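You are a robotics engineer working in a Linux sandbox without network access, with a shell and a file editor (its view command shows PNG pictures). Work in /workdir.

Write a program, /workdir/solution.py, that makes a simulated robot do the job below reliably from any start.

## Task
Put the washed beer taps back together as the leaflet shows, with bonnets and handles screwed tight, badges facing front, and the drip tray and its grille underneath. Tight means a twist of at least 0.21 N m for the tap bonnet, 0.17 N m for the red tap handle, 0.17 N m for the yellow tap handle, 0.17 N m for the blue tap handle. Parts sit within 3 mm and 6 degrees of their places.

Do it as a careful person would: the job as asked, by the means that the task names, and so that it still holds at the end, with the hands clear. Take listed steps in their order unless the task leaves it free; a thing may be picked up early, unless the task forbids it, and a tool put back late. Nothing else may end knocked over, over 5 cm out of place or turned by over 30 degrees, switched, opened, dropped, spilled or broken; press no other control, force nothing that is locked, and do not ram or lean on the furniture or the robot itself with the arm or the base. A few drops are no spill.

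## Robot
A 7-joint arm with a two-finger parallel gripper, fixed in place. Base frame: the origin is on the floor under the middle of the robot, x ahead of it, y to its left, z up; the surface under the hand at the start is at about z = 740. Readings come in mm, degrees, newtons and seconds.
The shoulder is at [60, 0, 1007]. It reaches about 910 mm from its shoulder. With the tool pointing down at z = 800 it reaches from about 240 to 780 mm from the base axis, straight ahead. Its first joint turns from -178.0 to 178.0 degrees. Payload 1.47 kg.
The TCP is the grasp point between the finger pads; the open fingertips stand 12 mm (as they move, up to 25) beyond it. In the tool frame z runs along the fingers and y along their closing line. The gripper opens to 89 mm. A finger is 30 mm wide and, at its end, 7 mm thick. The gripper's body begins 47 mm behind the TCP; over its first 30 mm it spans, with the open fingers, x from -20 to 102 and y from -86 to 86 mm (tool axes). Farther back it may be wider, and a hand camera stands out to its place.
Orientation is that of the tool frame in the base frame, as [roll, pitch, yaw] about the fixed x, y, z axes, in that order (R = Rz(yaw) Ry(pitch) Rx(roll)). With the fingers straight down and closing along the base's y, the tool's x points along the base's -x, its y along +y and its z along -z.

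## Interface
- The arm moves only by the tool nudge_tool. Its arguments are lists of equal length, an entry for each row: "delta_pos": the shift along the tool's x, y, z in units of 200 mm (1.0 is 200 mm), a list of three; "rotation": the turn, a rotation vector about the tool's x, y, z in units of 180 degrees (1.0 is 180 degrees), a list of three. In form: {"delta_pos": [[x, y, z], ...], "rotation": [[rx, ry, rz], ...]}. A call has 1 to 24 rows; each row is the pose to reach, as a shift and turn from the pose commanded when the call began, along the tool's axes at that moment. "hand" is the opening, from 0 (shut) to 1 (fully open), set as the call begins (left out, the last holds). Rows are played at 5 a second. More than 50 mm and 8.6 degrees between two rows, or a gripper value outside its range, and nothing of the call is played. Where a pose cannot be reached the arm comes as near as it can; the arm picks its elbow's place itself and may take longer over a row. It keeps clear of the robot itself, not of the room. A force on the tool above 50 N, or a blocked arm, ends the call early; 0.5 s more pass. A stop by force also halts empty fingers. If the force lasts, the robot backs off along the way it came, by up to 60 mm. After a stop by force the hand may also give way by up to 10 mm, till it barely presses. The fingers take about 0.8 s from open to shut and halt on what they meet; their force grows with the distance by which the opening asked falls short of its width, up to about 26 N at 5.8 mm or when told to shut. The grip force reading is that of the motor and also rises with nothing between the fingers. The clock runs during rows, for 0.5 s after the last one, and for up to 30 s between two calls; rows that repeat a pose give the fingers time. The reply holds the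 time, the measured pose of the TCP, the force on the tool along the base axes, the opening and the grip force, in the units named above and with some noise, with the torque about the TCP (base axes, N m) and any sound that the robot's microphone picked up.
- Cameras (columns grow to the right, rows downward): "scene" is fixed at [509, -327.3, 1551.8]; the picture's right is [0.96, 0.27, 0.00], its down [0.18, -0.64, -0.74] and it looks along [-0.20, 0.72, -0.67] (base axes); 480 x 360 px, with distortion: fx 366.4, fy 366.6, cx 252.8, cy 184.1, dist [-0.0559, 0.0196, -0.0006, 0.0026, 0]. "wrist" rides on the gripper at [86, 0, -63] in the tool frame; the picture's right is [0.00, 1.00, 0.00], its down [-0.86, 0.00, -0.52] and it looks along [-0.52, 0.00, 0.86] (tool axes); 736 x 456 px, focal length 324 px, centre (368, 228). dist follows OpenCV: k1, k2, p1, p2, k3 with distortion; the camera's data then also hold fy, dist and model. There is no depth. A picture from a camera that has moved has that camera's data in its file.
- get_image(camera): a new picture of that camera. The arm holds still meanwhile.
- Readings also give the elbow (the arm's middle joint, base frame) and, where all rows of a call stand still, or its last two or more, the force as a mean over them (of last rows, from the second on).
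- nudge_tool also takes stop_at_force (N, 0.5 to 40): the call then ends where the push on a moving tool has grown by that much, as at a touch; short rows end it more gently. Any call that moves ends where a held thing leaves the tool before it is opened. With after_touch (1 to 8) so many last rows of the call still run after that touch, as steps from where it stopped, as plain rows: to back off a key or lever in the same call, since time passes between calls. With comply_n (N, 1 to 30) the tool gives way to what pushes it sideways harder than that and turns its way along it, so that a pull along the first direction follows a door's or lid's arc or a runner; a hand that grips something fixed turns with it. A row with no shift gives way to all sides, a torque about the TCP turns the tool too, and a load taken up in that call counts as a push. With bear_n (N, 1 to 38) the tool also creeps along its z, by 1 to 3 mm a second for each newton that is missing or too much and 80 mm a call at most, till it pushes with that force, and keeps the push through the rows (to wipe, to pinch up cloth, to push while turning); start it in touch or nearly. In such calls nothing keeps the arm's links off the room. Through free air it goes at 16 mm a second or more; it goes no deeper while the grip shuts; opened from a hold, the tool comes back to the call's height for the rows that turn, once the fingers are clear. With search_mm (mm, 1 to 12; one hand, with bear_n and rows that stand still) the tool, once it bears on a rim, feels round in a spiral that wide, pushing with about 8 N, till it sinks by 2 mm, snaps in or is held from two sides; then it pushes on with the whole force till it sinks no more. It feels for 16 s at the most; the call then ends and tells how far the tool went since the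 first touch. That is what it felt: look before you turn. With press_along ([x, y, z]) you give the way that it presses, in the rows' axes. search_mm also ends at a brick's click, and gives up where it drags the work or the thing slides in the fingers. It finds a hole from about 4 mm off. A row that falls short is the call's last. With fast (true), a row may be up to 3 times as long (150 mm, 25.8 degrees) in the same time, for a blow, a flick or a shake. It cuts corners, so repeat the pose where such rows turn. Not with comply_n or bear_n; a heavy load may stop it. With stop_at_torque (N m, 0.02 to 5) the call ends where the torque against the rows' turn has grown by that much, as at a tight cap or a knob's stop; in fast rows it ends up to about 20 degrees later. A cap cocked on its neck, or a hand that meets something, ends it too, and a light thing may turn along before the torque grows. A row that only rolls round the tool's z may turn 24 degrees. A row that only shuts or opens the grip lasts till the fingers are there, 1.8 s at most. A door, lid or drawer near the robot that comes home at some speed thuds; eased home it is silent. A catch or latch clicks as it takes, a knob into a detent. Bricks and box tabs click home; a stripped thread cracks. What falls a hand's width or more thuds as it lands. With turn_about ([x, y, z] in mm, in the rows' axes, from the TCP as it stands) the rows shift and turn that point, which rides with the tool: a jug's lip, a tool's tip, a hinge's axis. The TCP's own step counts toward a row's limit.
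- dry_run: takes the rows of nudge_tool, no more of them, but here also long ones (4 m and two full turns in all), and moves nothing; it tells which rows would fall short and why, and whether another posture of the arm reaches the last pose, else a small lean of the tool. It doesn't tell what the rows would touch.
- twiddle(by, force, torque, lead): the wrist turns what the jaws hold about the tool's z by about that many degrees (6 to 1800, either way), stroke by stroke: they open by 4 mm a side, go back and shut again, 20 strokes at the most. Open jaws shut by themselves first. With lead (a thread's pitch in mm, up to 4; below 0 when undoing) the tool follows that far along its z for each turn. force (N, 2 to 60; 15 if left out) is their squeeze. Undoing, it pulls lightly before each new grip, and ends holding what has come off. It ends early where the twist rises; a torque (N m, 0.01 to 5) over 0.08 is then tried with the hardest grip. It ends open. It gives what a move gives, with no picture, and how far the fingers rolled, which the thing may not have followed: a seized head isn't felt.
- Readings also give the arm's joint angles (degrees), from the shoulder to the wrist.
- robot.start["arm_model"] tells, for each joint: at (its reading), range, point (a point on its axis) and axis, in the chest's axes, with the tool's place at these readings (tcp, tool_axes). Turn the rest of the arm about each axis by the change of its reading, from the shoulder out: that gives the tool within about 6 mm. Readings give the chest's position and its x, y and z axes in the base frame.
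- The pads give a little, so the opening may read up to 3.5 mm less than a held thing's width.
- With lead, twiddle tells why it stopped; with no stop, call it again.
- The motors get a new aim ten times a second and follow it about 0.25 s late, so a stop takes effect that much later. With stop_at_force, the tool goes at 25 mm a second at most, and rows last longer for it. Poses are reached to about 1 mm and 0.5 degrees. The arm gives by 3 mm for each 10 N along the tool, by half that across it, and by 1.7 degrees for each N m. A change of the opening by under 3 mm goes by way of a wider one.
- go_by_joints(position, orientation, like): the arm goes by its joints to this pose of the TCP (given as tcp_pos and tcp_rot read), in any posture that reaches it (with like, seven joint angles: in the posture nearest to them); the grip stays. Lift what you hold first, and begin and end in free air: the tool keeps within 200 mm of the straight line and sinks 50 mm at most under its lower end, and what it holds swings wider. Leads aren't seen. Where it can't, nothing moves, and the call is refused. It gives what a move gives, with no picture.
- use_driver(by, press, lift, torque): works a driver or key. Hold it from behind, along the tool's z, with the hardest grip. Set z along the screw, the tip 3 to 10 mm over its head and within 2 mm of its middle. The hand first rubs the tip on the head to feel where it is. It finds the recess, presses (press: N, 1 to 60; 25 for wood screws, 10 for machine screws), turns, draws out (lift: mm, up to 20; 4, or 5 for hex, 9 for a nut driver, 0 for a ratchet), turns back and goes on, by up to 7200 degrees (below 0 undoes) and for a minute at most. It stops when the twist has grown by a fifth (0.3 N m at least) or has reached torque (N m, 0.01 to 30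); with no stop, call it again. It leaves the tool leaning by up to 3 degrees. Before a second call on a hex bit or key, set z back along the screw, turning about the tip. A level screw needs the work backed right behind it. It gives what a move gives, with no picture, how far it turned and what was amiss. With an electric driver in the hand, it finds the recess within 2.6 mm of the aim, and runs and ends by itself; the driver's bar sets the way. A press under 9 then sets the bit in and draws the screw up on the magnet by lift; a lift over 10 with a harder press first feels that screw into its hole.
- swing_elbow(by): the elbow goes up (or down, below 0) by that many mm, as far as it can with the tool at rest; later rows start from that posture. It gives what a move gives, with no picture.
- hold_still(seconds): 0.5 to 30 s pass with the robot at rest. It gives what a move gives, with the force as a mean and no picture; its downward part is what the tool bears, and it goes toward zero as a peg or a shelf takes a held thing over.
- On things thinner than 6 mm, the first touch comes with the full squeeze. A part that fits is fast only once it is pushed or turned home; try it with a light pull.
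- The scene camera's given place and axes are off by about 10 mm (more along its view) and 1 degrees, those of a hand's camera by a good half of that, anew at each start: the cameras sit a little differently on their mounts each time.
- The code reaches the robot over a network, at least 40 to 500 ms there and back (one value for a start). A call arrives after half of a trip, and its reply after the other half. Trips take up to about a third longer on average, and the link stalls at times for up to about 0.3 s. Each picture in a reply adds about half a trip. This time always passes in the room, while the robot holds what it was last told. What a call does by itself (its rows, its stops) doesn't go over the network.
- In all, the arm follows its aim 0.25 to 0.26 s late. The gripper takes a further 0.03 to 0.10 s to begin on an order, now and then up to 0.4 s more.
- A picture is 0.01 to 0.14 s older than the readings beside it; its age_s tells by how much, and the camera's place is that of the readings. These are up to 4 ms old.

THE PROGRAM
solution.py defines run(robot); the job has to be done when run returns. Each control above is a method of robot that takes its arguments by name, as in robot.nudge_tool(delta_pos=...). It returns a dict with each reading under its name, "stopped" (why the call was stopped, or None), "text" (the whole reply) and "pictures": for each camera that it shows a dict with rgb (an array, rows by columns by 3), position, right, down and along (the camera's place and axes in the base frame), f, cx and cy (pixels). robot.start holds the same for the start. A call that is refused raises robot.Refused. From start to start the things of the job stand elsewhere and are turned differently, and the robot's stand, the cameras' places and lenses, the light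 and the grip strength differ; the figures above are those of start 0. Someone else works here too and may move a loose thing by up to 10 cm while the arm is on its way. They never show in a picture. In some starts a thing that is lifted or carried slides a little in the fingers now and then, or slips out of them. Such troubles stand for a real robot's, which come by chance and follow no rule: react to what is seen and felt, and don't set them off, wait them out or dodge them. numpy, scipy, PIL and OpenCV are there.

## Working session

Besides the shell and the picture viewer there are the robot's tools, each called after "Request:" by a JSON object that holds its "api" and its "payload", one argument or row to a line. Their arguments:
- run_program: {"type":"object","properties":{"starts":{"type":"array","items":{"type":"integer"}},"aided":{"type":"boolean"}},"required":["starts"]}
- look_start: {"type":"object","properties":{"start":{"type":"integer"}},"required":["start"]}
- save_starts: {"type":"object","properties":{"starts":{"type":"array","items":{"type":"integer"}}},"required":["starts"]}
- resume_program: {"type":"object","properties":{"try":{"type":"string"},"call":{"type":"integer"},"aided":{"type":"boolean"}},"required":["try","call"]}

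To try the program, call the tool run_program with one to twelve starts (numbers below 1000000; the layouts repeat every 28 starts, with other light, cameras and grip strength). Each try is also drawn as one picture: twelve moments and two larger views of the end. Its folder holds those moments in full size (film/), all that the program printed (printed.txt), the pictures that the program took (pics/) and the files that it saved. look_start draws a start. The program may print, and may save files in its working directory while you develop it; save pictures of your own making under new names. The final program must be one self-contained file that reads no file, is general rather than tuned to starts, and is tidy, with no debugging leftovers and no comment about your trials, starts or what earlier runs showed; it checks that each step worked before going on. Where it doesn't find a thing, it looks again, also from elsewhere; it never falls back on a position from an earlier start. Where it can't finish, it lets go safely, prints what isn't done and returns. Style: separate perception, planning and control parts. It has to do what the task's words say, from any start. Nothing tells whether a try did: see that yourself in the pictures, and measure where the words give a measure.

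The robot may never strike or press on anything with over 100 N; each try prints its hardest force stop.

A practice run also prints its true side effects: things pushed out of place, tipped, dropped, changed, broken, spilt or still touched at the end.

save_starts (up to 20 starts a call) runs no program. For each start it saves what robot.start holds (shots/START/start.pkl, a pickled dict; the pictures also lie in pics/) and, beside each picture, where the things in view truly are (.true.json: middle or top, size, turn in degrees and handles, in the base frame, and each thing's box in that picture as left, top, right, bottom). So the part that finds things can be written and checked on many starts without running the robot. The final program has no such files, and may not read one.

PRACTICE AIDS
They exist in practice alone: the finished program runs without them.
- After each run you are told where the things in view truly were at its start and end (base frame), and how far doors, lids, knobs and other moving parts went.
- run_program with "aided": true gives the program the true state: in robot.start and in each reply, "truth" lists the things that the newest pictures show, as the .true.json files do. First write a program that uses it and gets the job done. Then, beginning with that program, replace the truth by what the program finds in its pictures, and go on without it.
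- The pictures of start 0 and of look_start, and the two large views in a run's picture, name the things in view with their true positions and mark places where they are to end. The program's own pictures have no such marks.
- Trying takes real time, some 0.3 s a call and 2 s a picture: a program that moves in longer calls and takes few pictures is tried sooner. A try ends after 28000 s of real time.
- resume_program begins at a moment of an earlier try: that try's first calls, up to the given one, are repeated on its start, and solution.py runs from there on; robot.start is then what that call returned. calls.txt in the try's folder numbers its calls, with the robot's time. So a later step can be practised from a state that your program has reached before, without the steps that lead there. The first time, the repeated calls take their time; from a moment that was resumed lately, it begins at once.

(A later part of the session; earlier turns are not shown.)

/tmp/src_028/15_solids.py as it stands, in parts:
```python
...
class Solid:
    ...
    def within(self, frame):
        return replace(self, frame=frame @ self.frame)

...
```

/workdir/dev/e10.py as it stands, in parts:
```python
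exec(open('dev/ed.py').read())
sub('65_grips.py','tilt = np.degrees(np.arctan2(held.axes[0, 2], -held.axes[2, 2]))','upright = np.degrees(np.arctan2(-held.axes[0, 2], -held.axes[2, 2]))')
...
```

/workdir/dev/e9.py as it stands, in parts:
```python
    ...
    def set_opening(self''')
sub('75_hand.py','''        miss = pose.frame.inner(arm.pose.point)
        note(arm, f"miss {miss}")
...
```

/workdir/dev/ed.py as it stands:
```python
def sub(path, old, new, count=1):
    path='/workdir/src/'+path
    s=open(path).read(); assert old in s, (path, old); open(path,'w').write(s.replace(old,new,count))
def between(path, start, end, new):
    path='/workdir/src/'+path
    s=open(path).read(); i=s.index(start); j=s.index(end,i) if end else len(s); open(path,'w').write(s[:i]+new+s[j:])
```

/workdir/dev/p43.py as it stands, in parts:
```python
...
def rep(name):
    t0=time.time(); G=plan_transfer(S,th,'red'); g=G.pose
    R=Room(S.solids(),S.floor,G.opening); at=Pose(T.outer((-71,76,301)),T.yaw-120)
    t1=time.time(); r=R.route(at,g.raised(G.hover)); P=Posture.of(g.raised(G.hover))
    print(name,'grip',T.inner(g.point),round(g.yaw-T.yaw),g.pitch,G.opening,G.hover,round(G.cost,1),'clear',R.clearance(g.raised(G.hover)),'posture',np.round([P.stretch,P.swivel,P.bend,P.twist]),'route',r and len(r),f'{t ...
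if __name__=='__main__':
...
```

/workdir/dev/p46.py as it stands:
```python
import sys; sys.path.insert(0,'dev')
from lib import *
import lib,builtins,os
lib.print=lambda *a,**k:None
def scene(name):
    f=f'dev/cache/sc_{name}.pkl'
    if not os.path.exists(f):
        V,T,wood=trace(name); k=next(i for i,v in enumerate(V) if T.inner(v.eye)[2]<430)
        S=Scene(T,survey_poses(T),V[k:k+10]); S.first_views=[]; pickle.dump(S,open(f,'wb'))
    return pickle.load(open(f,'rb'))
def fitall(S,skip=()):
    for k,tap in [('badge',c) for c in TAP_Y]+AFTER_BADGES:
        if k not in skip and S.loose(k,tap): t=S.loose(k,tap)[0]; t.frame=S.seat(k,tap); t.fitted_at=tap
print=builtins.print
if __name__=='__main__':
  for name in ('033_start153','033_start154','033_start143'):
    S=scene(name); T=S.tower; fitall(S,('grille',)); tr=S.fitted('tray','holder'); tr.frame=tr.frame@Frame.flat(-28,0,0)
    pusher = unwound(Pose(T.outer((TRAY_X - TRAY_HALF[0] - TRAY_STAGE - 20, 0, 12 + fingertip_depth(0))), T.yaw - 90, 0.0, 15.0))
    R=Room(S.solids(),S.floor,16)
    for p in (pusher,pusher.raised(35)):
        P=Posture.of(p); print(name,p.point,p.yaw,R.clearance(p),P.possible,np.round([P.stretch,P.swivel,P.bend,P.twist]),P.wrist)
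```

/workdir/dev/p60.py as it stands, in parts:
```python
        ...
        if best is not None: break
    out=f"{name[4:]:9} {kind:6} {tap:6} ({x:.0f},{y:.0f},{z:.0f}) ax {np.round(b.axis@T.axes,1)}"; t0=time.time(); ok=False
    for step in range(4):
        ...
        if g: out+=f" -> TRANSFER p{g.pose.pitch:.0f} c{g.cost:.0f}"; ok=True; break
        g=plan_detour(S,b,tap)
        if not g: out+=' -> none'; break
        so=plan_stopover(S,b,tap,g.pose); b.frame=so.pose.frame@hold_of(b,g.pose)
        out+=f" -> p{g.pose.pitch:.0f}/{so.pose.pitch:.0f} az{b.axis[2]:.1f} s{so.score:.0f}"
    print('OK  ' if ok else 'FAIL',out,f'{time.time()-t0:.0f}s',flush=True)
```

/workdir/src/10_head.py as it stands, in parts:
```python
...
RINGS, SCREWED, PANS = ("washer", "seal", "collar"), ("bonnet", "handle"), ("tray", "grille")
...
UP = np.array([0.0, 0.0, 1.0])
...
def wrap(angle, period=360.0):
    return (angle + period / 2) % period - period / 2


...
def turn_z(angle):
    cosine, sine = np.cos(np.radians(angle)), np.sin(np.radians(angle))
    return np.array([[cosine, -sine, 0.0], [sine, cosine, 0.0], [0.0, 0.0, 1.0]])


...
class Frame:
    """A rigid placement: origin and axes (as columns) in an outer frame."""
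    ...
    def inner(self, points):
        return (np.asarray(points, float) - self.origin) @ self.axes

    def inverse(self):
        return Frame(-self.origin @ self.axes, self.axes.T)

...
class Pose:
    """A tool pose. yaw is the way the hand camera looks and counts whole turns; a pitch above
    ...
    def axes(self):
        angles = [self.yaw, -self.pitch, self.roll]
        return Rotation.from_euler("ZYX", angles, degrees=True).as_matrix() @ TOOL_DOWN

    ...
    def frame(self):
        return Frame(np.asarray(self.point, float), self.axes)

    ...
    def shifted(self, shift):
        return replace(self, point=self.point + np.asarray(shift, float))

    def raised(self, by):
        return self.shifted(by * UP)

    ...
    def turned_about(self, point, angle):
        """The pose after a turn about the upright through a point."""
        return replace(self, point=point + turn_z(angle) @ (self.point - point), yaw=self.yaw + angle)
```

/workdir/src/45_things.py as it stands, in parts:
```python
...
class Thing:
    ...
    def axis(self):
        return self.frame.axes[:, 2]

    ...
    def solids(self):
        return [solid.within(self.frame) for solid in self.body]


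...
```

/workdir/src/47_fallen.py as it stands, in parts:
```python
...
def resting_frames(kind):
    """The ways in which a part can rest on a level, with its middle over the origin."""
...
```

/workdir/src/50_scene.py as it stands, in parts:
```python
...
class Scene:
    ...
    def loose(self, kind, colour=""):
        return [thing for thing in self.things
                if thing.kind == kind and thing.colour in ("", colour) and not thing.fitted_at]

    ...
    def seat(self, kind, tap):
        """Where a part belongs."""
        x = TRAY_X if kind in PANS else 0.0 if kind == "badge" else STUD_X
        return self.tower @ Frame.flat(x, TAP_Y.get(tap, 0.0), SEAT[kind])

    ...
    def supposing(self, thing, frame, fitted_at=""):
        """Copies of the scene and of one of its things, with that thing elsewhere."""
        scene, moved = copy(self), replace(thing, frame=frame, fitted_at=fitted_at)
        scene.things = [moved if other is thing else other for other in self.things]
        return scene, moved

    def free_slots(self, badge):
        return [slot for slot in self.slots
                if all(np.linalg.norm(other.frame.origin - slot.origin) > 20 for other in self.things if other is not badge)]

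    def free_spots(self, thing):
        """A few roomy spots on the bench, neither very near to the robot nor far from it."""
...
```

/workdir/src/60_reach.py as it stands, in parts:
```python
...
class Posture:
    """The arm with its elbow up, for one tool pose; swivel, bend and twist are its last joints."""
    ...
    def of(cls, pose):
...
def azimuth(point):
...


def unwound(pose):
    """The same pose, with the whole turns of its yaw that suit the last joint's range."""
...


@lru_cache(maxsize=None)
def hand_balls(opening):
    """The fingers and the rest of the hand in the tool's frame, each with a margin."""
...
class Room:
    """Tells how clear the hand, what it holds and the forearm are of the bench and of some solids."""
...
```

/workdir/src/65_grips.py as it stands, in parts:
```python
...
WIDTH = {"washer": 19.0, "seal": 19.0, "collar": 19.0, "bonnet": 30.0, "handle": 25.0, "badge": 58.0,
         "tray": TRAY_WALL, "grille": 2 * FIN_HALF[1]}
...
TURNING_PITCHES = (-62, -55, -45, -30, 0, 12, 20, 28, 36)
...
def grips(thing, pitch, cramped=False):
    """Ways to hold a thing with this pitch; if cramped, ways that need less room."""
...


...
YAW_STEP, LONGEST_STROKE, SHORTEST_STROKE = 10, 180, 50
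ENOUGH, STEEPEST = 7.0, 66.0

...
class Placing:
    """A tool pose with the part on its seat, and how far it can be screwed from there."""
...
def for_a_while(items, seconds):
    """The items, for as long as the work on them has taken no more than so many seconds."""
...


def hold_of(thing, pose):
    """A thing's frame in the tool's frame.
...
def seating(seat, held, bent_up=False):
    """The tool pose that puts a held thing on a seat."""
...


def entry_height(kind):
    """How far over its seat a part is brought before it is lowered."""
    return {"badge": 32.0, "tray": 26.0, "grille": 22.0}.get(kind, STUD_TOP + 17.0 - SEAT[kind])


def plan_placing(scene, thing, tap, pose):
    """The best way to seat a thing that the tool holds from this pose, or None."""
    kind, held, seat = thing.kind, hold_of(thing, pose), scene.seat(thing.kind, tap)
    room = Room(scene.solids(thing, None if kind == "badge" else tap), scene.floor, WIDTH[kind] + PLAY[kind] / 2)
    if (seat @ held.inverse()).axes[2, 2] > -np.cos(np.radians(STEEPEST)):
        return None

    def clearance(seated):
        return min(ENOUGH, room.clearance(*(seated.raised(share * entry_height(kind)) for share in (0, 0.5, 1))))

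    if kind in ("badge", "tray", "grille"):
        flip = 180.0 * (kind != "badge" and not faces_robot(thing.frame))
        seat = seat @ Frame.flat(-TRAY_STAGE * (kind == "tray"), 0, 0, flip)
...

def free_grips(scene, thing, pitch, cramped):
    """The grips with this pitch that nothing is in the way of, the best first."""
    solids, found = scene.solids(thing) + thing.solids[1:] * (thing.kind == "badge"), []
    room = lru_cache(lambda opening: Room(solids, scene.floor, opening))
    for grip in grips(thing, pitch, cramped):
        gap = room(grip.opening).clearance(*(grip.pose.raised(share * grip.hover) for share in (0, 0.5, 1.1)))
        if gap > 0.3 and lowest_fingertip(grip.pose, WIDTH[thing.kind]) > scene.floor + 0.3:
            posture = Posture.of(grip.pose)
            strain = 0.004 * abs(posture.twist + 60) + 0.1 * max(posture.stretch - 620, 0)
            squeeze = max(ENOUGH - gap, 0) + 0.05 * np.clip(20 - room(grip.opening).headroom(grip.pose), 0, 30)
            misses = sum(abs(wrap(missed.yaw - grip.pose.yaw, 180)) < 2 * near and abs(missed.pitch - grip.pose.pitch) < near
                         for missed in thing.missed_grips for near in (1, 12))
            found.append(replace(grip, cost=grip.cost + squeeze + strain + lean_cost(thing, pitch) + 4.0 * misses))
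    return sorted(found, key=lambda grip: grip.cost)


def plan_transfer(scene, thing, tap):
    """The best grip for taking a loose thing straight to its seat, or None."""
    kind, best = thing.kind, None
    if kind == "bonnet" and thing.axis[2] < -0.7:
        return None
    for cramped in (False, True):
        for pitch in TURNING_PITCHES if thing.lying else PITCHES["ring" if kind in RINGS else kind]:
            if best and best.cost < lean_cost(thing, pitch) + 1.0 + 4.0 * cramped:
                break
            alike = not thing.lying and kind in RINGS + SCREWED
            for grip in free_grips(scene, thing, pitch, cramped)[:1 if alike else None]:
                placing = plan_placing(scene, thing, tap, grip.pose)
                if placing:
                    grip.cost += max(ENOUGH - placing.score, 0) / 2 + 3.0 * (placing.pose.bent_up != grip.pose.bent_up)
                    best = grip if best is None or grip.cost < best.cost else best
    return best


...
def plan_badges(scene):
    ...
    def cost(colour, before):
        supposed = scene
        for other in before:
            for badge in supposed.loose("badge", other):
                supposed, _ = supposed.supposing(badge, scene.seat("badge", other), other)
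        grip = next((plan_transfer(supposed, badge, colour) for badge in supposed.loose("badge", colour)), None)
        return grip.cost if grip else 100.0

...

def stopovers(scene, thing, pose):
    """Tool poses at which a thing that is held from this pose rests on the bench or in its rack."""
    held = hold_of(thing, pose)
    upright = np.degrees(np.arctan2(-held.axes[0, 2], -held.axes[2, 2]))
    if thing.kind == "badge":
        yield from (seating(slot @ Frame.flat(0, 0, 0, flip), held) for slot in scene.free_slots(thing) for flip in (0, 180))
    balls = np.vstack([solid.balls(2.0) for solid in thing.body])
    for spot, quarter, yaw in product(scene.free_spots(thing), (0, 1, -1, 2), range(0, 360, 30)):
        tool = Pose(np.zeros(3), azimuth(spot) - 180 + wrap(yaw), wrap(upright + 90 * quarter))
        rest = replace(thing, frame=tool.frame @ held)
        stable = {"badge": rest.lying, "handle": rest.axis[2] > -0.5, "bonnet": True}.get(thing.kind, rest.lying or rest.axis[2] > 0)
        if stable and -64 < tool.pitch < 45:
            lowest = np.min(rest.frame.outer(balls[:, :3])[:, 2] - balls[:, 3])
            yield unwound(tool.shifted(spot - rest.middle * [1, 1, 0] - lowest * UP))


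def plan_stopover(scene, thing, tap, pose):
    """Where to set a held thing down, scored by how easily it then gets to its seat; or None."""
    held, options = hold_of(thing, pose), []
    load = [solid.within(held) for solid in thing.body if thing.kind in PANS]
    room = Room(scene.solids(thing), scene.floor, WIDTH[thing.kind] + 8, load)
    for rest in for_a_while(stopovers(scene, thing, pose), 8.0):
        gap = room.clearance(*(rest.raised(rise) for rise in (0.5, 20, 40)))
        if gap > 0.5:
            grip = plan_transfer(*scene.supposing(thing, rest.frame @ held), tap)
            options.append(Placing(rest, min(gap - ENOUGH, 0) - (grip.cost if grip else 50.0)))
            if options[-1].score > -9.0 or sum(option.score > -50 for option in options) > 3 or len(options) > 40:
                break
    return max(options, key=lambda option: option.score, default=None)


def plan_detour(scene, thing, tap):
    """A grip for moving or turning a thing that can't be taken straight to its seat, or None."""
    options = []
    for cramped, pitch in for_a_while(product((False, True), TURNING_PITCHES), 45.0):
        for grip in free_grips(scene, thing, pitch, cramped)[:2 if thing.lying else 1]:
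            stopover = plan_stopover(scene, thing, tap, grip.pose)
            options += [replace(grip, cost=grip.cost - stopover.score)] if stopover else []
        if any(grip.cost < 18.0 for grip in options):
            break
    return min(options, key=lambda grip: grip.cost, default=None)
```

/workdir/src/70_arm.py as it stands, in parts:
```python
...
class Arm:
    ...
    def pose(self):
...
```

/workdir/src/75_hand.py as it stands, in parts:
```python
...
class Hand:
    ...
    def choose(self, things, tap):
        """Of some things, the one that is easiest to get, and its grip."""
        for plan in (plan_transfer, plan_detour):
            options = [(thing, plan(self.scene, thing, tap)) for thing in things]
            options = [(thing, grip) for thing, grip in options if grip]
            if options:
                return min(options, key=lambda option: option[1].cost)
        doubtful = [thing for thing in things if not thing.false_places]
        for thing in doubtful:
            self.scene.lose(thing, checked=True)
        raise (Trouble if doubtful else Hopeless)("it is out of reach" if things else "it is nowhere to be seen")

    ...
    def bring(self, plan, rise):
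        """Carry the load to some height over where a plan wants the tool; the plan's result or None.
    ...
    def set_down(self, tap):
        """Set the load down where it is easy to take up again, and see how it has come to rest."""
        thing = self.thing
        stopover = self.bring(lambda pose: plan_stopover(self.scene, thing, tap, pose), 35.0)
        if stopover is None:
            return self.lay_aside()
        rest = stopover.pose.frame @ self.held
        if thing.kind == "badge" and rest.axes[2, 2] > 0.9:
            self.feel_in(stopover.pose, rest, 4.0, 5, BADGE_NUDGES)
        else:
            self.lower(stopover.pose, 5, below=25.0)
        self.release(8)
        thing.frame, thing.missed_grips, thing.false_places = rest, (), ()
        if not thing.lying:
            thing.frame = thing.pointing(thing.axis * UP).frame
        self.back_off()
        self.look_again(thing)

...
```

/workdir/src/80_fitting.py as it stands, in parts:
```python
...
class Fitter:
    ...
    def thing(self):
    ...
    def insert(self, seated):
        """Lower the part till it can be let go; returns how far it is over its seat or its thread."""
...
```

```bash
cd /workdir; cat src/10_head.py; cat src/15_solids.py; sed -n 1,30p src/40_tower.py
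```

```text
"""Put the washed beer taps back together in the order of their leaflet.

Lengths are in mm, angles in degrees and forces in N. The tower's frame has its origin on the
column's axis, x towards the back, y to the left as seen from the front, and the base's z.
"""
import time
from contextlib import suppress
from copy import copy
from dataclasses import dataclass, replace
from functools import lru_cache
from heapq import heappop, heappush
from itertools import islice, permutations, product, takewhile

import cv2
import numpy as np
from scipy.optimize import least_squares
from scipy.sparse.csgraph import dijkstra
from scipy.spatial.transform import Rotation

# ======================================================================================
# Shapes of the things (heights are counted from the bench top)
# ======================================================================================

NOMINAL_BENCH_Z = 740.0

PLATE_X, PLATE_Y, PLATE_TOP = (-159.0, 44.0), 130.0, 4.0
RAIL_X, RAIL_Y, RAIL_TOP = (-62.0, -54.0), (110.0, 120.0), 15.0
STUD_X, STUD_RADIUS, STUD_TOP, NECK_TOP = -72.0, 4.75, 258.0, 210.0
SOCKET_HALF, SOCKET_FOOT, SOCKET_TOP = (11.0, 16.0), 212.0, 228.0
BAR_RADIUS, BAR_HALF, BAR_HEIGHT, COLUMN_RADIUS = 27.0, 112.0, 185.0, 27.0
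SPOUT_X, SPOUT_HEIGHT = -108.0, 149.0
TAP_Y = {"red": 76.0, "yellow": 0.0, "blue": -76.0}

RINGS, SCREWED, PANS = ("washer", "seal", "collar"), ("bonnet", "handle"), ("tray", "grille")
COLOURED = ("handle", "badge")
RADIUS = {"washer": 9.5, "seal": 9.5, "collar": 9.5, "bonnet": 15.0, "handle": 12.4, "badge": 29.0}
HEIGHT = {"washer": 10.0, "seal": 8.0, "collar": 12.0, "bonnet": 30.0, "handle": 84.0, "badge": 78.0,
          "tray": 24.0, "grille": 22.0}
SEAT = {"washer": 210.0, "seal": 220.0, "collar": 231.0, "bonnet": 201.0, "handle": 243.0, "badge": 214.0,
        "tray": 5.0, "grille": 19.0}
RACK_TOP, RACK_SEAT, PEG_HEIGHT = {"handle": 14.0, "badge": 20.0}, 6.0, 14.0
BONNET_BORE, FERRULE = 12.0, 16.0
BADGE_CENTRE, BADGE_HALF, BADGE_STEM = 49.0, 6.0, (((4.5, 10.0), (0.0, 12.0)), ((5.5, 14.0), (12.0, 23.0)))
TRAY_HALF, TRAY_WALL, TRAY_X = (45.0, 108.0), 3.0, -106.2
GRILLE_HALF, GRILLE_TOP, FIN_Y, FIN_HALF = (40.5, 103.5), 5.0, 88.5, (22.0, 2.5)
LEAFLET_HALF, LEAFLET_LENGTH, LEAFLET_LEAN, LEAFLET_FOOT = 210.0, 300.0, 30.0, 6.0


# ======================================================================================
# Geometry
# ======================================================================================

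UP = np.array([0.0, 0.0, 1.0])
TOOL_DOWN = np.diag([-1.0, 1.0, -1.0])


def unit(v):
    return v / np.linalg.norm(v, axis=-1, keepdims=True)


def wrap(angle, period=360.0):
    return (angle + period / 2) % period - period / 2


def bearing(v):
    return float(np.degrees(np.arctan2(v[1], v[0])))


def heading(angle):
    return np.array([np.cos(np.radians(angle)), np.sin(np.radians(angle)), 0.0])


def turn_z(angle):
    cosine, sine = np.cos(np.radians(angle)), np.sin(np.radians(angle))
    return np.array([[cosine, -sine, 0.0], [sine, cosine, 0.0], [0.0, 0.0, 1.0]])


def turn_by(vector):
    return Rotation.from_rotvec(vector, degrees=True).as_matrix()


def turn_vector(matrix):
    return Rotation.from_matrix(matrix).as_rotvec(degrees=True)


@dataclass
class Frame:
    """A rigid placement: origin and axes (as columns) in an outer frame."""
    origin: np.ndarray
    axes: np.ndarray

    @classmethod
    def flat(cls, x, y, z, yaw=0.0):
        return cls(np.array([x, y, z], float), turn_z(yaw))

    @property
    def yaw(self):
        return bearing(self.axes[:, 0])

    def outer(self, points):
        return np.asarray(points, float) @ self.axes.T + self.origin

    def inner(self, points):
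        return (np.asarray(points, float) - self.origin) @ self.axes

    def inverse(self):
        return Frame(-self.origin @ self.axes, self.axes.T)

    def __matmul__(self, other):
        return Frame(self.outer(other.origin), self.axes @ other.axes)


@dataclass
class Pose:
    """A tool pose. yaw is the way the hand camera looks and counts whole turns; a pitch above
    zero swings the fingertips that way, a roll above zero swings them to the left. With
    bent_up, the wrist is bent upwards from the forearm."""
    point: np.ndarray
    yaw: float
    pitch: float = 0.0
    roll: float = 0.0
    bent_up: bool = False

    @property
    def axes(self):
        angles = [self.yaw, -self.pitch, self.roll]
        return Rotation.from_euler("ZYX", angles, degrees=True).as_matrix() @ TOOL_DOWN

    @property
    def frame(self):
        return Frame(np.asarray(self.point, float), self.axes)

    @classmethod
    def of(cls, frame, near_yaw, bent_up=False):
        yaw, pitch, roll = Rotation.from_matrix(frame.axes @ TOOL_DOWN).as_euler("ZYX", degrees=True)
        return cls(frame.origin.copy(), near_yaw + wrap(yaw - near_yaw), -pitch, roll, bent_up)

    def shifted(self, shift):
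        return replace(self, point=self.point + np.asarray(shift, float))

    def raised(self, by):
        return self.shifted(by * UP)

    def at_height(self, z):
        return self.raised(z - self.point[2])

    def towards(self, other, share):
        def mix(a, b):
            return a + share * (b - a)
        return Pose(mix(self.point, other.point), mix(self.yaw, other.yaw),
                    mix(self.pitch, other.pitch), mix(self.roll, other.roll), other.bent_up)

    def turned_about(self, point, angle):
        """The pose after a turn about the upright through a point."""
        return replace(self, point=point + turn_z(angle) @ (self.point - point), yaw=self.yaw + angle)


@dataclass
class Solid:
    """A box about its frame's origin, whose edges along z may be rounded up to a cylinder."""
    frame: Frame
    half: np.ndarray
    rounding: float = 0.0

    @classmethod
    def block(cls, x, y, z):
        bounds = np.array([x, y, z], float)
        return cls(Frame(bounds.mean(axis=1), np.eye(3)), np.ptp(bounds, axis=1) / 2)

    @classmethod
    def rod(cls, start, end, radius):
        way = np.subtract(end, start, dtype=float)
        axes = Rotation.align_vectors([way], [UP])[0].as_matrix()
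        return cls(Frame(start + way / 2, axes), np.array([radius, radius, np.linalg.norm(way) / 2]), radius)

    def within(self, frame):
        return replace(self, frame=frame @ self.frame)

    def balls(self, largest):
        """Rows of (x, y, z, radius) that fill the solid."""
        radius = min(largest, self.half.min())
        inset = self.half - radius
        lines = [np.linspace(-side, side, 1 + int(np.ceil(2 * side / max(1.4 * radius, 8.0)))) for side in inset]
        centres = np.stack(np.meshgrid(*lines), axis=-1).reshape(-1, 3)
        if self.rounding:
            reach = np.maximum(np.linalg.norm(centres[:, :2], axis=1, keepdims=True), 1e-9)
            centres[:, :2] *= np.minimum(1.0, inset[0] / reach)
        return np.column_stack([self.frame.outer(centres), np.full(len(centres), radius)])


class Space:
    """Solids, packed for quick distances."""

    def __init__(self, solids):
        self.axes = np.float32([solid.frame.axes for solid in solids])
        self.origins = np.float32([solid.frame.origin for solid in solids])
        self.halves = np.float32([solid.half for solid in solids])
        self.roundings = np.float32([solid.rounding for solid in solids])

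    def distance(self, points, limit):
        """From each point to the nearest solid (below zero inside it), up to a limit."""
        flat = np.float32(points).reshape(-1, 3)
        spans = np.einsum("sij,sj->si", np.abs(self.axes), self.halves) + limit
        near = np.all((self.origins + spans > flat.min(axis=0)) & (self.origins - spans < flat.max(axis=0)), axis=1)
        rounding = self.roundings[near, None]
        beyond = np.abs(self.axes[near].transpose(0, 2, 1) @ (flat.T - self.origins[near, :, None]))
        x, y, z = (beyond - self.halves[near, :, None]).transpose(1, 0, 2)

        def corner(a, b):
            return np.sqrt(np.maximum(a, 0) ** 2 + np.maximum(b, 0) ** 2) + np.minimum(np.maximum(a, b), 0)

        distances = corner(corner(x + rounding, y + rounding) - rounding, z)
        return distances.min(axis=0, initial=limit).reshape(np.shape(points)[:-1])


# ======================================================================================
# Perception: the tower
# ======================================================================================


def greyness(tones):
    """1 for metal, black and white things, 0 for wood."""
    return ramp(tones[..., 2] - tones[..., 1], 0.12, 0.32)


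def darkness(tones):
    return ramp(-tones[..., 0], 0.7, 1.15)


def dark_lines(tones, width):
    """1 for streaks that are darker than both their sides and under so many cells wide."""
    lightness = np.ascontiguousarray(tones[..., 0])
    return ramp(cv2.morphologyEx(lightness, cv2.MORPH_BLACKHAT, np.ones((width, width), np.uint8)), 0.1, 0.45)


def tower_shape(eye):
    (front, back), side = PLATE_X, PLATE_Y
    edges = [box_outline(eye, (front, -side, 0), (back, side, PLATE_TOP), spacing=6.0)]
    for y in TAP_Y.values():
        edges.append(box_outline(eye, (-SOCKET_HALF[0], y - SOCKET_HALF[1], SOCKET_FOOT + 2),
                                 (SOCKET_HALF[0], y + SOCKET_HALF[1], SOCKET_TOP), spacing=1.5))
        edges.append(flanks(eye, (STUD_X, y, NECK_TOP + 5), (STUD_X, y, STUD_TOP - 2), [STUD_RADIUS] * 2))
    return np.vstack(edges)
```

```bash
cd /workdir; (timeout 560 python3 dev/p60.py 11 12 badge > v/b11.txt 2>&1 &) ; timeout 560 python3 dev/p60.py 12 12 badge > v/b12.txt 2>&1; cat v/b11.txt v/b12.txt; sed -n 1,75p src/45_things.py
```

```text
OK   start143  badge  red    (-80,-286,0) ax [0.9 0.4 0. ] -> p-45/-45 az0.0 s-50 -> p-62/27 az1.0 s-1 -> TRANSFER p-10 c1 69s
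FAIL start159  badge  blue   (-107,31,5) ax [-0.1  1.   0. ] -> none 3s
FAIL start158  badge  red    (9,-85,5) ax [0.3 1.  0. ] -> none 3s
OK   start143  badge  red    (-156,-66,5) ax [-0.1  1.   0. ] -> TRANSFER p36 c8 4s
OK   start155  badge  yellow (-122,46,5) ax [-0.1 -1.   0. ] -> p-45/-45 az0.0 s-50 -> p-62/27 az1.0 s-4 -> TRANSFER p-10 c4 91s
OK   start165  badge  yellow (-165,-255,0) ax [0.8 0.6 0. ] -> TRANSFER p28 c3 2s
FAIL start167  badge  red    (-8,-67,5) ax [ 1.  -0.2  0. ] -> none 3s
OK   start4    badge  blue   (22,-130,5) ax [0.1 1.  0. ] -> p-55/-55 az0.0 s-7 -> TRANSFER p36 c7 42s
OK   start158  badge  blue   (-242,135,0) ax [1.  0.2 0. ] -> p-45/-45 az-0.0 s-50 -> p-45/-45 az0.0 s-50 -> p-62/27 az1.0 s-1 -> TRANSFER p-10 c1 107s
/workdir/src/65_grips.py:270: UserWarning: Gimbal lock detected. Setting third angle to zero since it is not possible to uniquely determine all angles.
  yield from (seating(slot @ Frame.flat(0, 0, 0, flip), held) for slot in scene.free_slots(thing) for flip in (0, 180))
FAIL start165  badge  red    (-203,-210,0) ax [-0.9  0.4  0. ] -> p-0/0 az0.0 s-50 -> p0/0 az0.0 s-50 -> p-0/0 az0.0 s-50 -> p-0/0 az0.0 s-50 312s
OK   start158  badge  blue   (-124,-66,5) ax [-0.5 -0.9  0. ] -> TRANSFER p36 c14 1s
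FAIL start167  badge  yellow (1,-96,5) ax [-0.9  0.4  0. ] -> none 3s
OK   start147  badge  yellow (-220,82,0) ax [-0.9  0.4  0. ] -> p-30/-30 az-0.0 s-3 -> TRANSFER p28 c3 13s
OK   start167  badge  red    (-125,43,5) ax [-1. -0.  0.] -> TRANSFER p36 c10 2s
OK   start158  badge  yellow (16,109,5) ax [-0.3 -1.   0. ] -> p-62/-62 az-0.0 s-50 -> p-62/27 az1.0 s-5 -> TRANSFER p-10 c5 59s
# ======================================================================================
# Perception: the loose things
# ======================================================================================

GOOD_SUPPORT = 0.5


@dataclass(eq=False)
class Thing:
    """A part. Its frame stands at the middle of its foot; a badge's face looks along -x."""
    kind: str
    frame: Frame
    colour: str = ""
    fitted_at: str = ""
    missed_grips: tuple = ()
    false_places: tuple = ()
    confirmed: bool = False

    @property
    def name(self):
        return f"{self.colour} {self.kind}".strip()

    @property
    def middle(self):
        return self.frame.outer(HEIGHT[self.kind] / 2 * UP)

    @property
    def axis(self):
        return self.frame.axes[:, 2]

    @property
    def lying(self):
        return abs(self.axis[2]) < 0.7

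    @property
    def pivot(self):
        """A level frame at its middle."""
        return Frame(self.middle, np.eye(3))

    @property
    def freedom(self):
        """The ways in which it may have moved on the bench. The rack sets a standing badge's turn."""
        return "xyc" if self.lying or self.kind in PANS else "xy"

    @property
    def reversed(self):
        """The same outline the other way round: a badge back to front, anything else end for end."""
        if self.kind == "badge":
            return replace(self, frame=self.frame @ Frame.flat(0, 0, 0, 180))
        return replace(self, frame=self.frame @ Frame(HEIGHT[self.kind] * UP, turn_by([180, 0, 0])))

    def pointing(self, way):
        """The same, turned about its middle till its axis points this way."""
        turn = Frame(np.zeros(3), Rotation.align_vectors([way], [self.axis])[0].as_matrix())
        return replace(self, frame=self.pivot @ turn @ self.pivot.inverse() @ self.frame)

    def shape(self, eye):
        if self.kind in RINGS:
            return sleeve_shape(eye, RADIUS[self.kind], HEIGHT[self.kind])
        if self.kind == "badge":
            return badge_shape(eye, with_stem=self.lying)
        return {"bonnet": bonnet_shape, "handle": handle_shape, "tray": tray_shape, "grille": grille_shape}[self.kind](eye)

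    @property
    def body(self):
        """Its solids, in its own frame."""
        height = HEIGHT[self.kind]
        if self.kind == "badge":
            return [Solid.rod((-BADGE_HALF, 0, BADGE_CENTRE), (BADGE_HALF, 0, BADGE_CENTRE), RADIUS["badge"]),
                    Solid.block((-5, 5), (-14, 14), (0, 22))]
        if self.kind == "tray":
            x, y = TRAY_HALF
            return ([Solid.block((-x, x), (-y, y), (0, 2))]
                    + [Solid.block((s * x, s * (x - TRAY_WALL)), (-y, y), (0, height)) for s in (-1, 1)]
                    + [Solid.block((-x, x), (s * y, s * (y - TRAY_WALL)), (0, height)) for s in (-1, 1)])
```

```bash
cd /workdir; cp -r src v/src_e10; cat > dev/e11.py <<'EOF'
exec(open('dev/ed.py').read())
sub('45_things.py','''    @property
    def pivot(self):''','''    @property
    def overturned(self):
        """Whether it is a bonnet on its head or a badge on its face."""
        return {"bonnet": -self.axis[2], "badge": self.frame.axes[2, 0]}.get(self.kind, 0.0) > 0.7

    @property
    def pivot(self):''')
sub('60_reach.py','''@lru_cache(maxsize=None)
def hand_balls''','''def postured(pose):
    """The same pose, with the wrist bent the other way if only that reaches it."""
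    other = replace(pose, bent_up=not pose.bent_up)
    return other if not Posture.of(pose).possible and Posture.of(other).possible else pose


@lru_cache(maxsize=None)
def hand_balls''')
sub('65_grips.py','''def free_grips(scene, thing, pitch, cramped):''','''def free_grips(scene, thing, pitch, cramped, either_bend=False):''')
sub('65_grips.py','''    for grip in grips(thing, pitch, cramped):
        gap = room''','''    for grip in grips(thing, pitch, cramped):
        if either_bend and postured(grip.pose) is not grip.pose:
            grip = replace(grip, pose=postured(grip.pose), cost=grip.cost + 3.0)
        gap = room''')
sub('65_grips.py','''    if kind == "bonnet" and thing.axis[2] < -0.7:
        return None''','''    if thing.overturned:
        return None''')
between('65_grips.py','def plan_stopover(','def plan_detour(','''def onward_cost(scene, thing, tap):
    """What it takes to get a thing to its seat. One that has to be turned over needs the flattest grip."""
    grip = plan_transfer(scene, thing, tap)
    if grip:
        return min(grip.cost, TWO_MOVES - 1.0)
    flat = free_grips(scene, thing, TURNING_PITCHES[0], False, True) if thing.overturned else []
    return TWO_MOVES + min([grip.cost for grip in flat] + [TWO_MOVES])


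def plan_stopover(scene, thing, tap, pose):
    """Where to set a held thing down, scored by how easily it then gets to its seat; or None."""
    held, options = hold_of(thing, pose), []
    load = [solid.within(held) for solid in thing.body if thing.kind in PANS]
    room = Room(scene.solids(thing), scene.floor, WIDTH[thing.kind] + 8, load)
    for rest in for_a_while(stopovers(scene, thing, pose), 8.0):
        rest = postured(replace(rest, bent_up=pose.bent_up))
        gap = room.clearance(*(rest.raised(rise) for rise in (0.5, 20, 40)))
        if gap > 0.5:
            cost = onward_cost(*scene.supposing(thing, rest.frame @ held), tap) + 2.0 * (rest.bent_up != pose.bent_up)
            options.append(Placing(rest, min(gap - ENOUGH, 0) - cost))
            if options[-1].score > -9.0 or sum(option.score > -TWO_MOVES for option in options) > 3:
                break
    return max(options, key=lambda option: option.score, default=None)


''')
sub('65_grips.py','''        for grip in free_grips(scene, thing, pitch, cramped)[:2 if thing.lying else 1]:''','''        for grip in free_grips(scene, thing, pitch, cramped, True)[:2 if thing.lying else 1]:''')
sub('65_grips.py','ENOUGH, STEEPEST = 7.0, 66.0','ENOUGH, STEEPEST, TWO_MOVES = 7.0, 66.0, 40.0')
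EOF
cat dev/ed.py; python3 dev/e11.py; grep -n "def plan_detour" -A14 src/65_grips.py; sed -i 's/out+=f" -> p{g.pose.pitch:.0f}\/{so.pose.pitch:.0f}/out+=f" -> p{g.pose.pitch:.0f}{"U"*g.pose.bent_up}\/{so.pose.pitch:.0f}{"U"*so.pose.bent_up}/' dev/p60.py; python3 --version
(timeout 560 python3 dev/p60.py 11 12 badge > v/b11.txt 2>&1 &) ; timeout 560 python3 dev/p60.py 12 12 badge > v/b12.txt 2>&1; cat v/b11.txt v/b12.txt
```

```text
def sub(path, old, new, count=1):
    path='/workdir/src/'+path
    s=open(path).read(); assert old in s, (path, old); open(path,'w').write(s.replace(old,new,count))
def between(path, start, end, new):
    path='/workdir/src/'+path
    s=open(path).read(); i=s.index(start); j=s.index(end,i) if end else len(s); open(path,'w').write(s[:i]+new+s[j:])
308:def plan_detour(scene, thing, tap):
309-    """A grip for moving or turning a thing that can't be taken straight to its seat, or None."""
310-    options = []
311-    for cramped, pitch in for_a_while(product((False, True), TURNING_PITCHES), 45.0):
312-        for grip in free_grips(scene, thing, pitch, cramped, True)[:2 if thing.lying else 1]:
313-            stopover = plan_stopover(scene, thing, tap, grip.pose)
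314-            options += [replace(grip, cost=grip.cost - stopover.score)] if stopover else []
315-        if any(grip.cost < 18.0 for grip in options):
316-            break
317-    return min(options, key=lambda grip: grip.cost, default=None)
318-
319-
Python 3.13.15
/workdir/src/65_grips.py:272: UserWarning: Gimbal lock detected. Setting third angle to zero since it is not possible to uniquely determine all angles.
  yield from (seating(slot @ Frame.flat(0, 0, 0, flip), held) for slot in scene.free_slots(thing) for flip in (0, 180))
OK   start143  badge  red    (-80,-286,0) ax [0.9 0.4 0. ] -> p-0/0 az0.0 s-41 -> p-62/28 az1.0 s-1 -> TRANSFER p-10 c1 50s
OK   start159  badge  blue   (-107,31,5) ax [-0.1  1.   0. ] -> p-55U/-55U az-0.0 s-3 -> TRANSFER p28 c3 8s
FAIL start158  badge  red    (9,-85,5) ax [0.3 1.  0. ] -> none 2s
OK   start143  badge  red    (-156,-66,5) ax [-0.1  1.   0. ] -> TRANSFER p36 c8 4s
OK   start155  badge  yellow (-122,46,5) ax [-0.1 -1.   0. ] -> p36/36 az0.0 s-40 -> p-62/24 az1.0 s-8 -> TRANSFER p-10 c4 32s
OK   start165  badge  yellow (-165,-255,0) ax [0.8 0.6 0. ] -> TRANSFER p28 c3 1s
FAIL start167  badge  red    (-8,-67,5) ax [ 1.  -0.2  0. ] -> none 2s
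OK   start4    badge  blue   (22,-130,5) ax [0.1 1.  0. ] -> p-62/-62U az-0.0 s-5 -> TRANSFER p36 c3 9s
OK   start158  badge  blue   (-242,135,0) ax [1.  0.2 0. ] -> p-45U/-45U az-0.0 s-41 -> p-62/28 az1.0 s-4 -> TRANSFER p-20 c1 26s
OK   start155  badge  blue   (-225,-257,0) ax [ 0.1 -1.   0. ] -> p12/-78 az1.0 s-3 -> TRANSFER p-20 c3 19s
OK   start158  badge  blue   (-240,103,0) ax [ 0.5 -0.9  0. ] -> p-62U/27 az1.0 s-9 -> TRANSFER p-20 c1 38s
FAIL start158  badge  yellow (-245,101,0) ax [ 0.7 -0.7  0. ] -> p12/12 az-0.0 s-41 -> p36/36 az0.0 s-41 -> p36/36 az0.0 s-41 -> p36/36 az0.0 s-41 177s
OK   start165  badge  red    (-203,-210,0) ax [-0.9  0.4  0. ] -> p-62U/27 az1.0 s-3 -> TRANSFER p-20 c1 2s
OK   start158  badge  blue   (-124,-66,5) ax [-0.5 -0.9  0. ] -> TRANSFER p36 c14 2s
FAIL start167  badge  yellow (1,-96,5) ax [-0.9  0.4  0. ] -> none 4s
OK   start147  badge  yellow (-220,82,0) ax [-0.9  0.4  0. ] -> p-30/-30U az-0.0 s-6 -> TRANSFER p28 c3 18s
OK   start167  badge  red    (-125,43,5) ax [-1. -0.  0.] -> TRANSFER p36 c10 3s
/workdir/src/65_grips.py:272: UserWarning: Gimbal lock detected. Setting third angle to zero since it is not possible to uniquely determine all angles.
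  yield from (seating(slot @ Frame.flat(0, 0, 0, flip), held) for slot in scene.free_slots(thing) for flip in (0, 180))
FAIL start158  badge  yellow (16,109,5) ax [-0.3 -1.   0. ] -> p-62/-62 az-0.0 s-41 -> p36/36 az0.0 s-41 -> p36/36 az0.0 s-41 -> p36/36 az-0.0 s-41 153s
FAIL start159  badge  red    (-240,-195,0) ax [-0.3  1.   0. ] -> p28/28 az0.0 s-41 -> p20/20 az0.0 s-41 -> p20/20 az0.0 s-41 -> p20/20 az0.0 s-41 199s
OK   start159  badge  red    (-215,-205,0) ax [-0.7  0.7  0. ] -> TRANSFER p-30 c1 1s
OK   start155  badge  red    (-110,-57,5) ax [ 0.1 -1.   0. ] -> p-62/-62U az-0.0 s-3 -> TRANSFER p28 c1 6s
```

```bash
cd /workdir; cat > dev/e12.py <<'EOF'
exec(open('dev/ed.py').read())
between('65_grips.py','def stopovers(',None,'''def stopovers(scene, thing, pose, may_overturn):
    """Tool poses at which a thing that is held from this pose rests on the bench or in its rack."""
    held, tools = hold_of(thing, pose), []
    if thing.kind == "badge":
        yield from (seating(slot, held) for slot in scene.free_slots(thing) if lean_at(slot, held) < 80)
    upright = np.degrees(np.arctan2(-held.axes[0, 2], -held.axes[2, 2]))
    for quarter in (0, 1, -1, 2):
        tool = Pose(np.zeros(3), 0.0, wrap(upright + 90 * quarter))
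        rest = replace(thing, frame=tool.frame @ held)
        stable = {"badge": rest.lying, "handle": rest.axis[2] > -0.5, "bonnet": True}.get(thing.kind, rest.lying or rest.axis[2] > 0)
        if stable and -64 < tool.pitch < 45 and (may_overturn or not rest.overturned):
            balls = np.vstack([solid.balls(2.0) for solid in rest.placed_body])
            tools.append(tool.shifted(-rest.middle * [1, 1, 0] - np.min(balls[:, 2] - balls[:, 3]) * UP))
    for spot, tool, yaw in product(scene.free_spots(thing) if tools else (), tools, range(0, 360, 30)):
        yield unwound(tool.shifted(spot).turned_about(spot, azimuth(spot) - 180 + yaw))


def onward_cost(scene, thing, tap):
    """What it takes to get a thing from a stopover to its seat."""
    if thing.overturned:
        grip = plan_detour(scene, thing, tap)
        return TURNING_OVER + grip.cost if grip else NO_PLAN
    grip = plan_transfer(scene, thing, tap)
    return grip.cost if grip else NO_PLAN


def plan_stopover(scene, thing, tap, pose, may_overturn=False):
    """Where to set a held thing down, scored by how easily it then gets to its seat; or None."""
    held, options = hold_of(thing, pose), []
    load = [solid.within(held) for solid in thing.body if thing.kind in PANS]
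    room = Room(scene.solids(thing), scene.floor, WIDTH[thing.kind] + 8, load)
    for rest in for_a_while(stopovers(scene, thing, pose, may_overturn), 8.0 + 12.0 * may_overturn):
        rest = postured(replace(rest, bent_up=pose.bent_up))
        gap = room.clearance(*(rest.raised(rise) for rise in (0.5, 20, 40)))
        if gap > 0.5:
            cost = onward_cost(*scene.supposing(thing, rest.frame @ held), tap) + 2.0 * (rest.bent_up != pose.bent_up)
            options.append(Placing(rest, min(gap - ENOUGH, 0) - cost))
            if options[-1].score > -9.0 or sum(option.score > -NO_PLAN for option in options) > 3:
                break
    return max(options, key=lambda option: option.score, default=None)


def plan_detour(scene, thing, tap, may_overturn=False):
    """A grip for moving or turning a thing that can't be taken straight to its seat, or None."""
    options, tried = [], 14 if thing.kind == "badge" and not may_overturn else 2 if thing.lying else 1
    for cramped, pitch in for_a_while(product((False, True), TURNING_PITCHES), 45.0):
        for grip in for_a_while(free_grips(scene, thing, pitch, cramped, True)[:tried], 8.0):
            stopover = plan_stopover(scene, thing, tap, grip.pose, may_overturn)
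            if stopover and stopover.score > -NO_PLAN:
                options.append(replace(grip, cost=grip.cost - stopover.score))
                break
        if any(grip.cost < 18.0 + 2 * TURNING_OVER * may_overturn for grip in options):
            break
    return min(options, key=lambda grip: grip.cost, default=None)


def plan_long_detour(scene, thing, tap):
    """A grip for moving an overturned thing to where there is room to turn it over, or None."""
    return plan_detour(scene, thing, tap, may_overturn=True) if thing.overturned else None

''')
sub('65_grips.py','ENOUGH, STEEPEST, TWO_MOVES = 7.0, 66.0, 40.0','ENOUGH, STEEPEST = 7.0, 66.0\nTURNING_OVER, NO_PLAN = 20.0, 100.0')
sub('65_grips.py','''def entry_height(kind):''','''def lean_at(seat, held):
    """How far from upright the tool is when it puts a held thing on a seat."""
    return np.degrees(np.arccos(np.clip(-(seat @ held.inverse()).axes[2, 2], -1.0, 1.0)))


def entry_height(kind):''')
sub('65_grips.py','''    if (seat @ held.inverse()).axes[2, 2] > -np.cos(np.radians(STEEPEST)):''','''    if lean_at(seat, held) > STEEPEST:''')
sub('65_grips.py','return grip.cost if grip else 100.0','return grip.cost if grip else NO_PLAN')
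sub('75_hand.py','for plan in (plan_transfer, plan_detour):','for plan in (plan_transfer, plan_detour, plan_long_detour):')
sub('75_hand.py','''        stopover = self.bring(lambda pose: plan_stopover(self.scene, thing, tap, pose), 35.0)
''','''
        def plan(pose):
            return plan_stopover(self.scene, thing, tap, pose) or plan_stopover(self.scene, thing, tap, pose, may_overturn=True)

        stopover = self.bring(plan, 35.0)
''')
EOF
python3 dev/e12.py; sed -n 78,105p src/45_things.py
```

```text
            return ([Solid.block((-x, x), (-y, y), (0, 2))]
                    + [Solid.block((s * x, s * (x - TRAY_WALL)), (-y, y), (0, height)) for s in (-1, 1)]
                    + [Solid.block((-x, x), (s * y, s * (y - TRAY_WALL)), (0, height)) for s in (-1, 1)])
        if self.kind == "grille":
            (x, y), (long, thick) = GRILLE_HALF, FIN_HALF
            return ([Solid.block((-x, x), (-y, y), (0, GRILLE_TOP))]
                    + [Solid.block((-long, long), (y - thick, y + thick), (0, height)) for y in (-FIN_Y, FIN_Y)])
        if self.kind == "handle":
            return [Solid.rod((0, 0, 0), (0, 0, height / 2), 9.5), Solid.rod((0, 0, height / 2), (0, 0, height), RADIUS["handle"])]
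        return [Solid.rod((0, 0, 0), (0, 0, height), RADIUS[self.kind])]

    @property
    def solids(self):
        return [solid.within(self.frame) for solid in self.body]


def end_rim(eye, height, outward, radius, rounding, spread):
    """The part of an end's rim that belongs to the silhouette; outward is 1 for a top, -1 for a foot."""
    return rounded_rim(eye, height * UP, radius, rounding, spread, far=outward * (eye[2] - height) > 0)


def sleeve_shape(eye, radius, height):
    low, high, spread = 0.8, height - 0.8, facing_angle(eye, radius)
    return np.vstack([end_rim(eye, low, -1, radius, 0.8, spread), end_rim(eye, high, 1, radius, 0.8, spread),
                      flanks(eye, low * UP, high * UP, (radius, radius), spacing=1.0)])


def bonnet_shape(eye):
```

```bash
cd /workdir; sed -i 's/rest.placed_body/rest.solids/' src/65_grips.py; python3 - <<'EOF'
s=open('dev/p60.py').read()
s=s.replace("g=plan_detour(S,b,tap)\n","g=plan_detour(S,b,tap) or plan_long_detour(S,b,tap)\n")
s=s.replace("so=plan_stopover(S,b,tap,g.pose);","so=plan_stopover(S,b,tap,g.pose) or plan_stopover(S,b,tap,g.pose,True);")
s=s.replace('ax {np.round(b.axis@T.axes,1)}"','ax {np.round(b.axis@T.axes,1)}{"OV"*int(b.overturned)}"')
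open('dev/p60.py','w').write(s)
EOF
(timeout 560 python3 dev/p60.py 11 16 badge > v/b11.txt 2>&1 &) ; timeout 560 python3 dev/p60.py 12 16 badge > v/b12.txt 2>&1; cat v/b11.txt v/b12.txt | cut -c1-170
```

```text
FAIL start143  badge  red    (-80,-286,0) ax [0.9 0.4 0. ]OV -> none 55s
OK   start159  badge  blue   (-107,31,5) ax [-0.1  1.   0. ] -> p-55U/-55U az-0.0 s-3 -> TRANSFER p28 c3 5s
FAIL start158  badge  red    (9,-85,5) ax [0.3 1.  0. ]OV -> none 3s
OK   start143  badge  red    (-156,-66,5) ax [-0.1  1.   0. ] -> TRANSFER p36 c8 2s
FAIL start155  badge  yellow (-122,46,5) ax [-0.1 -1.   0. ]OV -> none 50s
OK   start165  badge  yellow (-165,-255,0) ax [0.8 0.6 0. ] -> TRANSFER p28 c3 1s
FAIL start167  badge  red    (-8,-67,5) ax [ 1.  -0.2  0. ] -> none 2s
OK   start4    badge  blue   (22,-130,5) ax [0.1 1.  0. ] -> p-62/-62U az-0.0 s-5 -> TRANSFER p36 c3 5s
OK   start158  badge  blue   (-242,135,0) ax [1.  0.2 0. ]OV -> p-62U/-62 az-0.0 s-28 -> p-62/27 az1.0 s-5 -> TRANSFER p-20 c1 34s
FAIL start155  badge  blue   (-225,-257,0) ax [ 0.1 -1.   0. ]OV -> none 71s
OK   start158  badge  blue   (-240,103,0) ax [ 0.5 -0.9  0. ]OV -> p-62U/27 az1.0 s-9 -> TRANSFER p-20 c1 3s
OK   start158  badge  yellow (-245,101,0) ax [ 0.7 -0.7  0. ]OV -> p-55/-55 az-0.0 s-24 -> p-62/27 az1.0 s-2 -> TRANSFER p-20 c2 6s
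FAIL start165  badge  red    (-203,-210,0) ax [-0.9  0.4  0. ]OV -> none 58s
OK   start158  badge  blue   (-124,-66,5) ax [-0.5 -0.9  0. ] -> TRANSFER p36 c14 1s
FAIL start167  badge  yellow (1,-96,5) ax [-0.9  0.4  0. ] -> none 3s
OK   start147  badge  yellow (-220,82,0) ax [-0.9  0.4  0. ] -> p-30/-30U az-0.0 s-6 -> TRANSFER p28 c3 11s
OK   start167  badge  red    (-125,43,5) ax [-1. -0.  0.] -> TRANSFER p36 c10 2s
OK   start158  badge  yellow (16,109,5) ax [-0.3 -1.   0. ]OV -> p-62/-62 az-0.0 s-27 -> p-62/27 az1.0 s-6 -> TRANSFER p-20 c2 45s
FAIL start159  badge  red    (-240,-195,0) ax [-0.3  1.   0. ]OV -> none 48s
OK   start159  badge  red    (-215,-205,0) ax [-0.7  0.7  0. ] -> TRANSFER p-30 c1 0s
OK   start155  badge  red    (-110,-57,5) ax [ 0.1 -1.   0. ] -> p-62/-62U az-0.0 s-3 -> TRANSFER p28 c1 4s
FAIL start4    badge  red    (-138,-297,0) ax [ 0.7 -0.7  0. ]OV -> none 67s
OK   start176  badge  yellow (-173,-178,0) ax [-1.  0.  0.]OV -> p-62U/24 az1.0 s-8 -> TRANSFER p-10 c2 1s
OK   start159  badge  yellow (-113,-12,5) ax [-1.   0.2  0. ]OV -> p-62U/27 az1.0 s-4 -> TRANSFER p-20 c2 0s
OK   start158  badge  yellow (-9,176,0) ax [-1.  0.  0.] -> p0/0 az-0.0 s-6 -> TRANSFER p36 c6 16s
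OK   start155  badge  blue   (-124,-53,5) ax [0.1 1.  0. ] -> p-62/-62U az-0.0 s-6 -> TRANSFER p28 c4 6s
OK   start158  badge  yellow (-13,184,0) ax [-0.7 -0.7  0. ]OV -> p0/0 az0.0 s-27 -> p-62/27 az1.0 s-6 -> TRANSFER p-20 c2 23s
FAIL start147  badge  yellow (-92,40,5) ax [-0.1  1.   0. ] -> none 3s
```

```bash
cd /workdir; cat > dev/p61.py <<'EOF'
import sys; sys.path.insert(0,'dev')
from p46 import *
S=scene('033_start143'); T=S.tower
b=S.loose('badge','red')[0]
print('slots',[np.round(T.inner(s.origin)) for s in S.slots],[round(s.yaw-T.yaw) for s in S.slots],'tower',T.origin,T.yaw)
for t in S.things: print(t.name,np.round(T.inner(t.middle))[:2],end='; ')
print()
rests=[r for r in resting_frames('badge') if replace(b,frame=r).overturned]
print(len(rests))
for spot in S.free_spots(b):
  print('spot',np.round(T.inner(spot)))
  for yaw in range(0,360,30):
    f=Frame(spot,turn_z(yaw))@rests[0]; S2,b2=S.supposing(b,f)
    t0=time.time(); n={p:len(free_grips(S2,b2,p,False,True)) for p in (-62,-55,28,36)}; t1=time.time()
    g=plan_detour(S2,b2,'red'); print(yaw,n,f'{t1-t0:.1f}',g and (round(g.pose.pitch),g.pose.bent_up,round(g.cost)),f'{time.time()-t1:.1f}',flush=True)
  break
EOF
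python3 dev/p61.py
```

```text
slots [array([-89., 311.,   6.]), array([-169.,  301.,    6.]), array([-249.,  293.,    6.])] [6, 6, 7] tower [724.87 115.16 739.68] 0.007122267212090299
seal [-251. -168.]; seal [-167. -349.]; seal [-136. -423.]; washer [-183. -200.]; bonnet [-167. -256.]; collar [-322. -294.]; grille [  27. -268.]; blue handle [-236.  201.]; red handle [-161.  204.]; bonnet [ -54. -216.]; bonnet [ -57. -145.]; washer [-118. -171.]; collar [-299. -222.]; collar [-214.  125.]; washer [-222. -255.]; tray [-240.  -17.]; yellow badge [-89. 311.]; yellow handle [-93. 192.]; red badge [-169.  301.]; blue badge [-249.  293.]; 
30
spot [-265. -375.    0.]
0 {-62: 9, -55: 8, 28: 8, 36: 7} 0.3 None 4.8
30 {-62: 9, -55: 9, 28: 9, 36: 9} 0.3 None 4.5
60 {-62: 7, -55: 9, 28: 9, 36: 8} 0.3 None 4.2
90 {-62: 5, -55: 7, 28: 5, 36: 5} 0.3 None 3.4
120 {-62: 5, -55: 7, 28: 3, 36: 3} 0.3 None 2.9
150 {-62: 7, -55: 8, 28: 3, 36: 4} 0.3 None 3.3
180 {-62: 9, -55: 8, 28: 6, 36: 6} 0.3 None 4.0
210 {-62: 7, -55: 9, 28: 11, 36: 9} 0.3 None 4.9
240 {-62: 5, -55: 8, 28: 11, 36: 10} 0.4 None 5.0
270 {-62: 4, -55: 7, 28: 7, 36: 6} 0.3 None 4.3
300 {-62: 5, -55: 7, 28: 5, 36: 4} 0.4 None 3.9
330 {-62: 7, -55: 7, 28: 5, 36: 6} 0.3 None 3.7
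```

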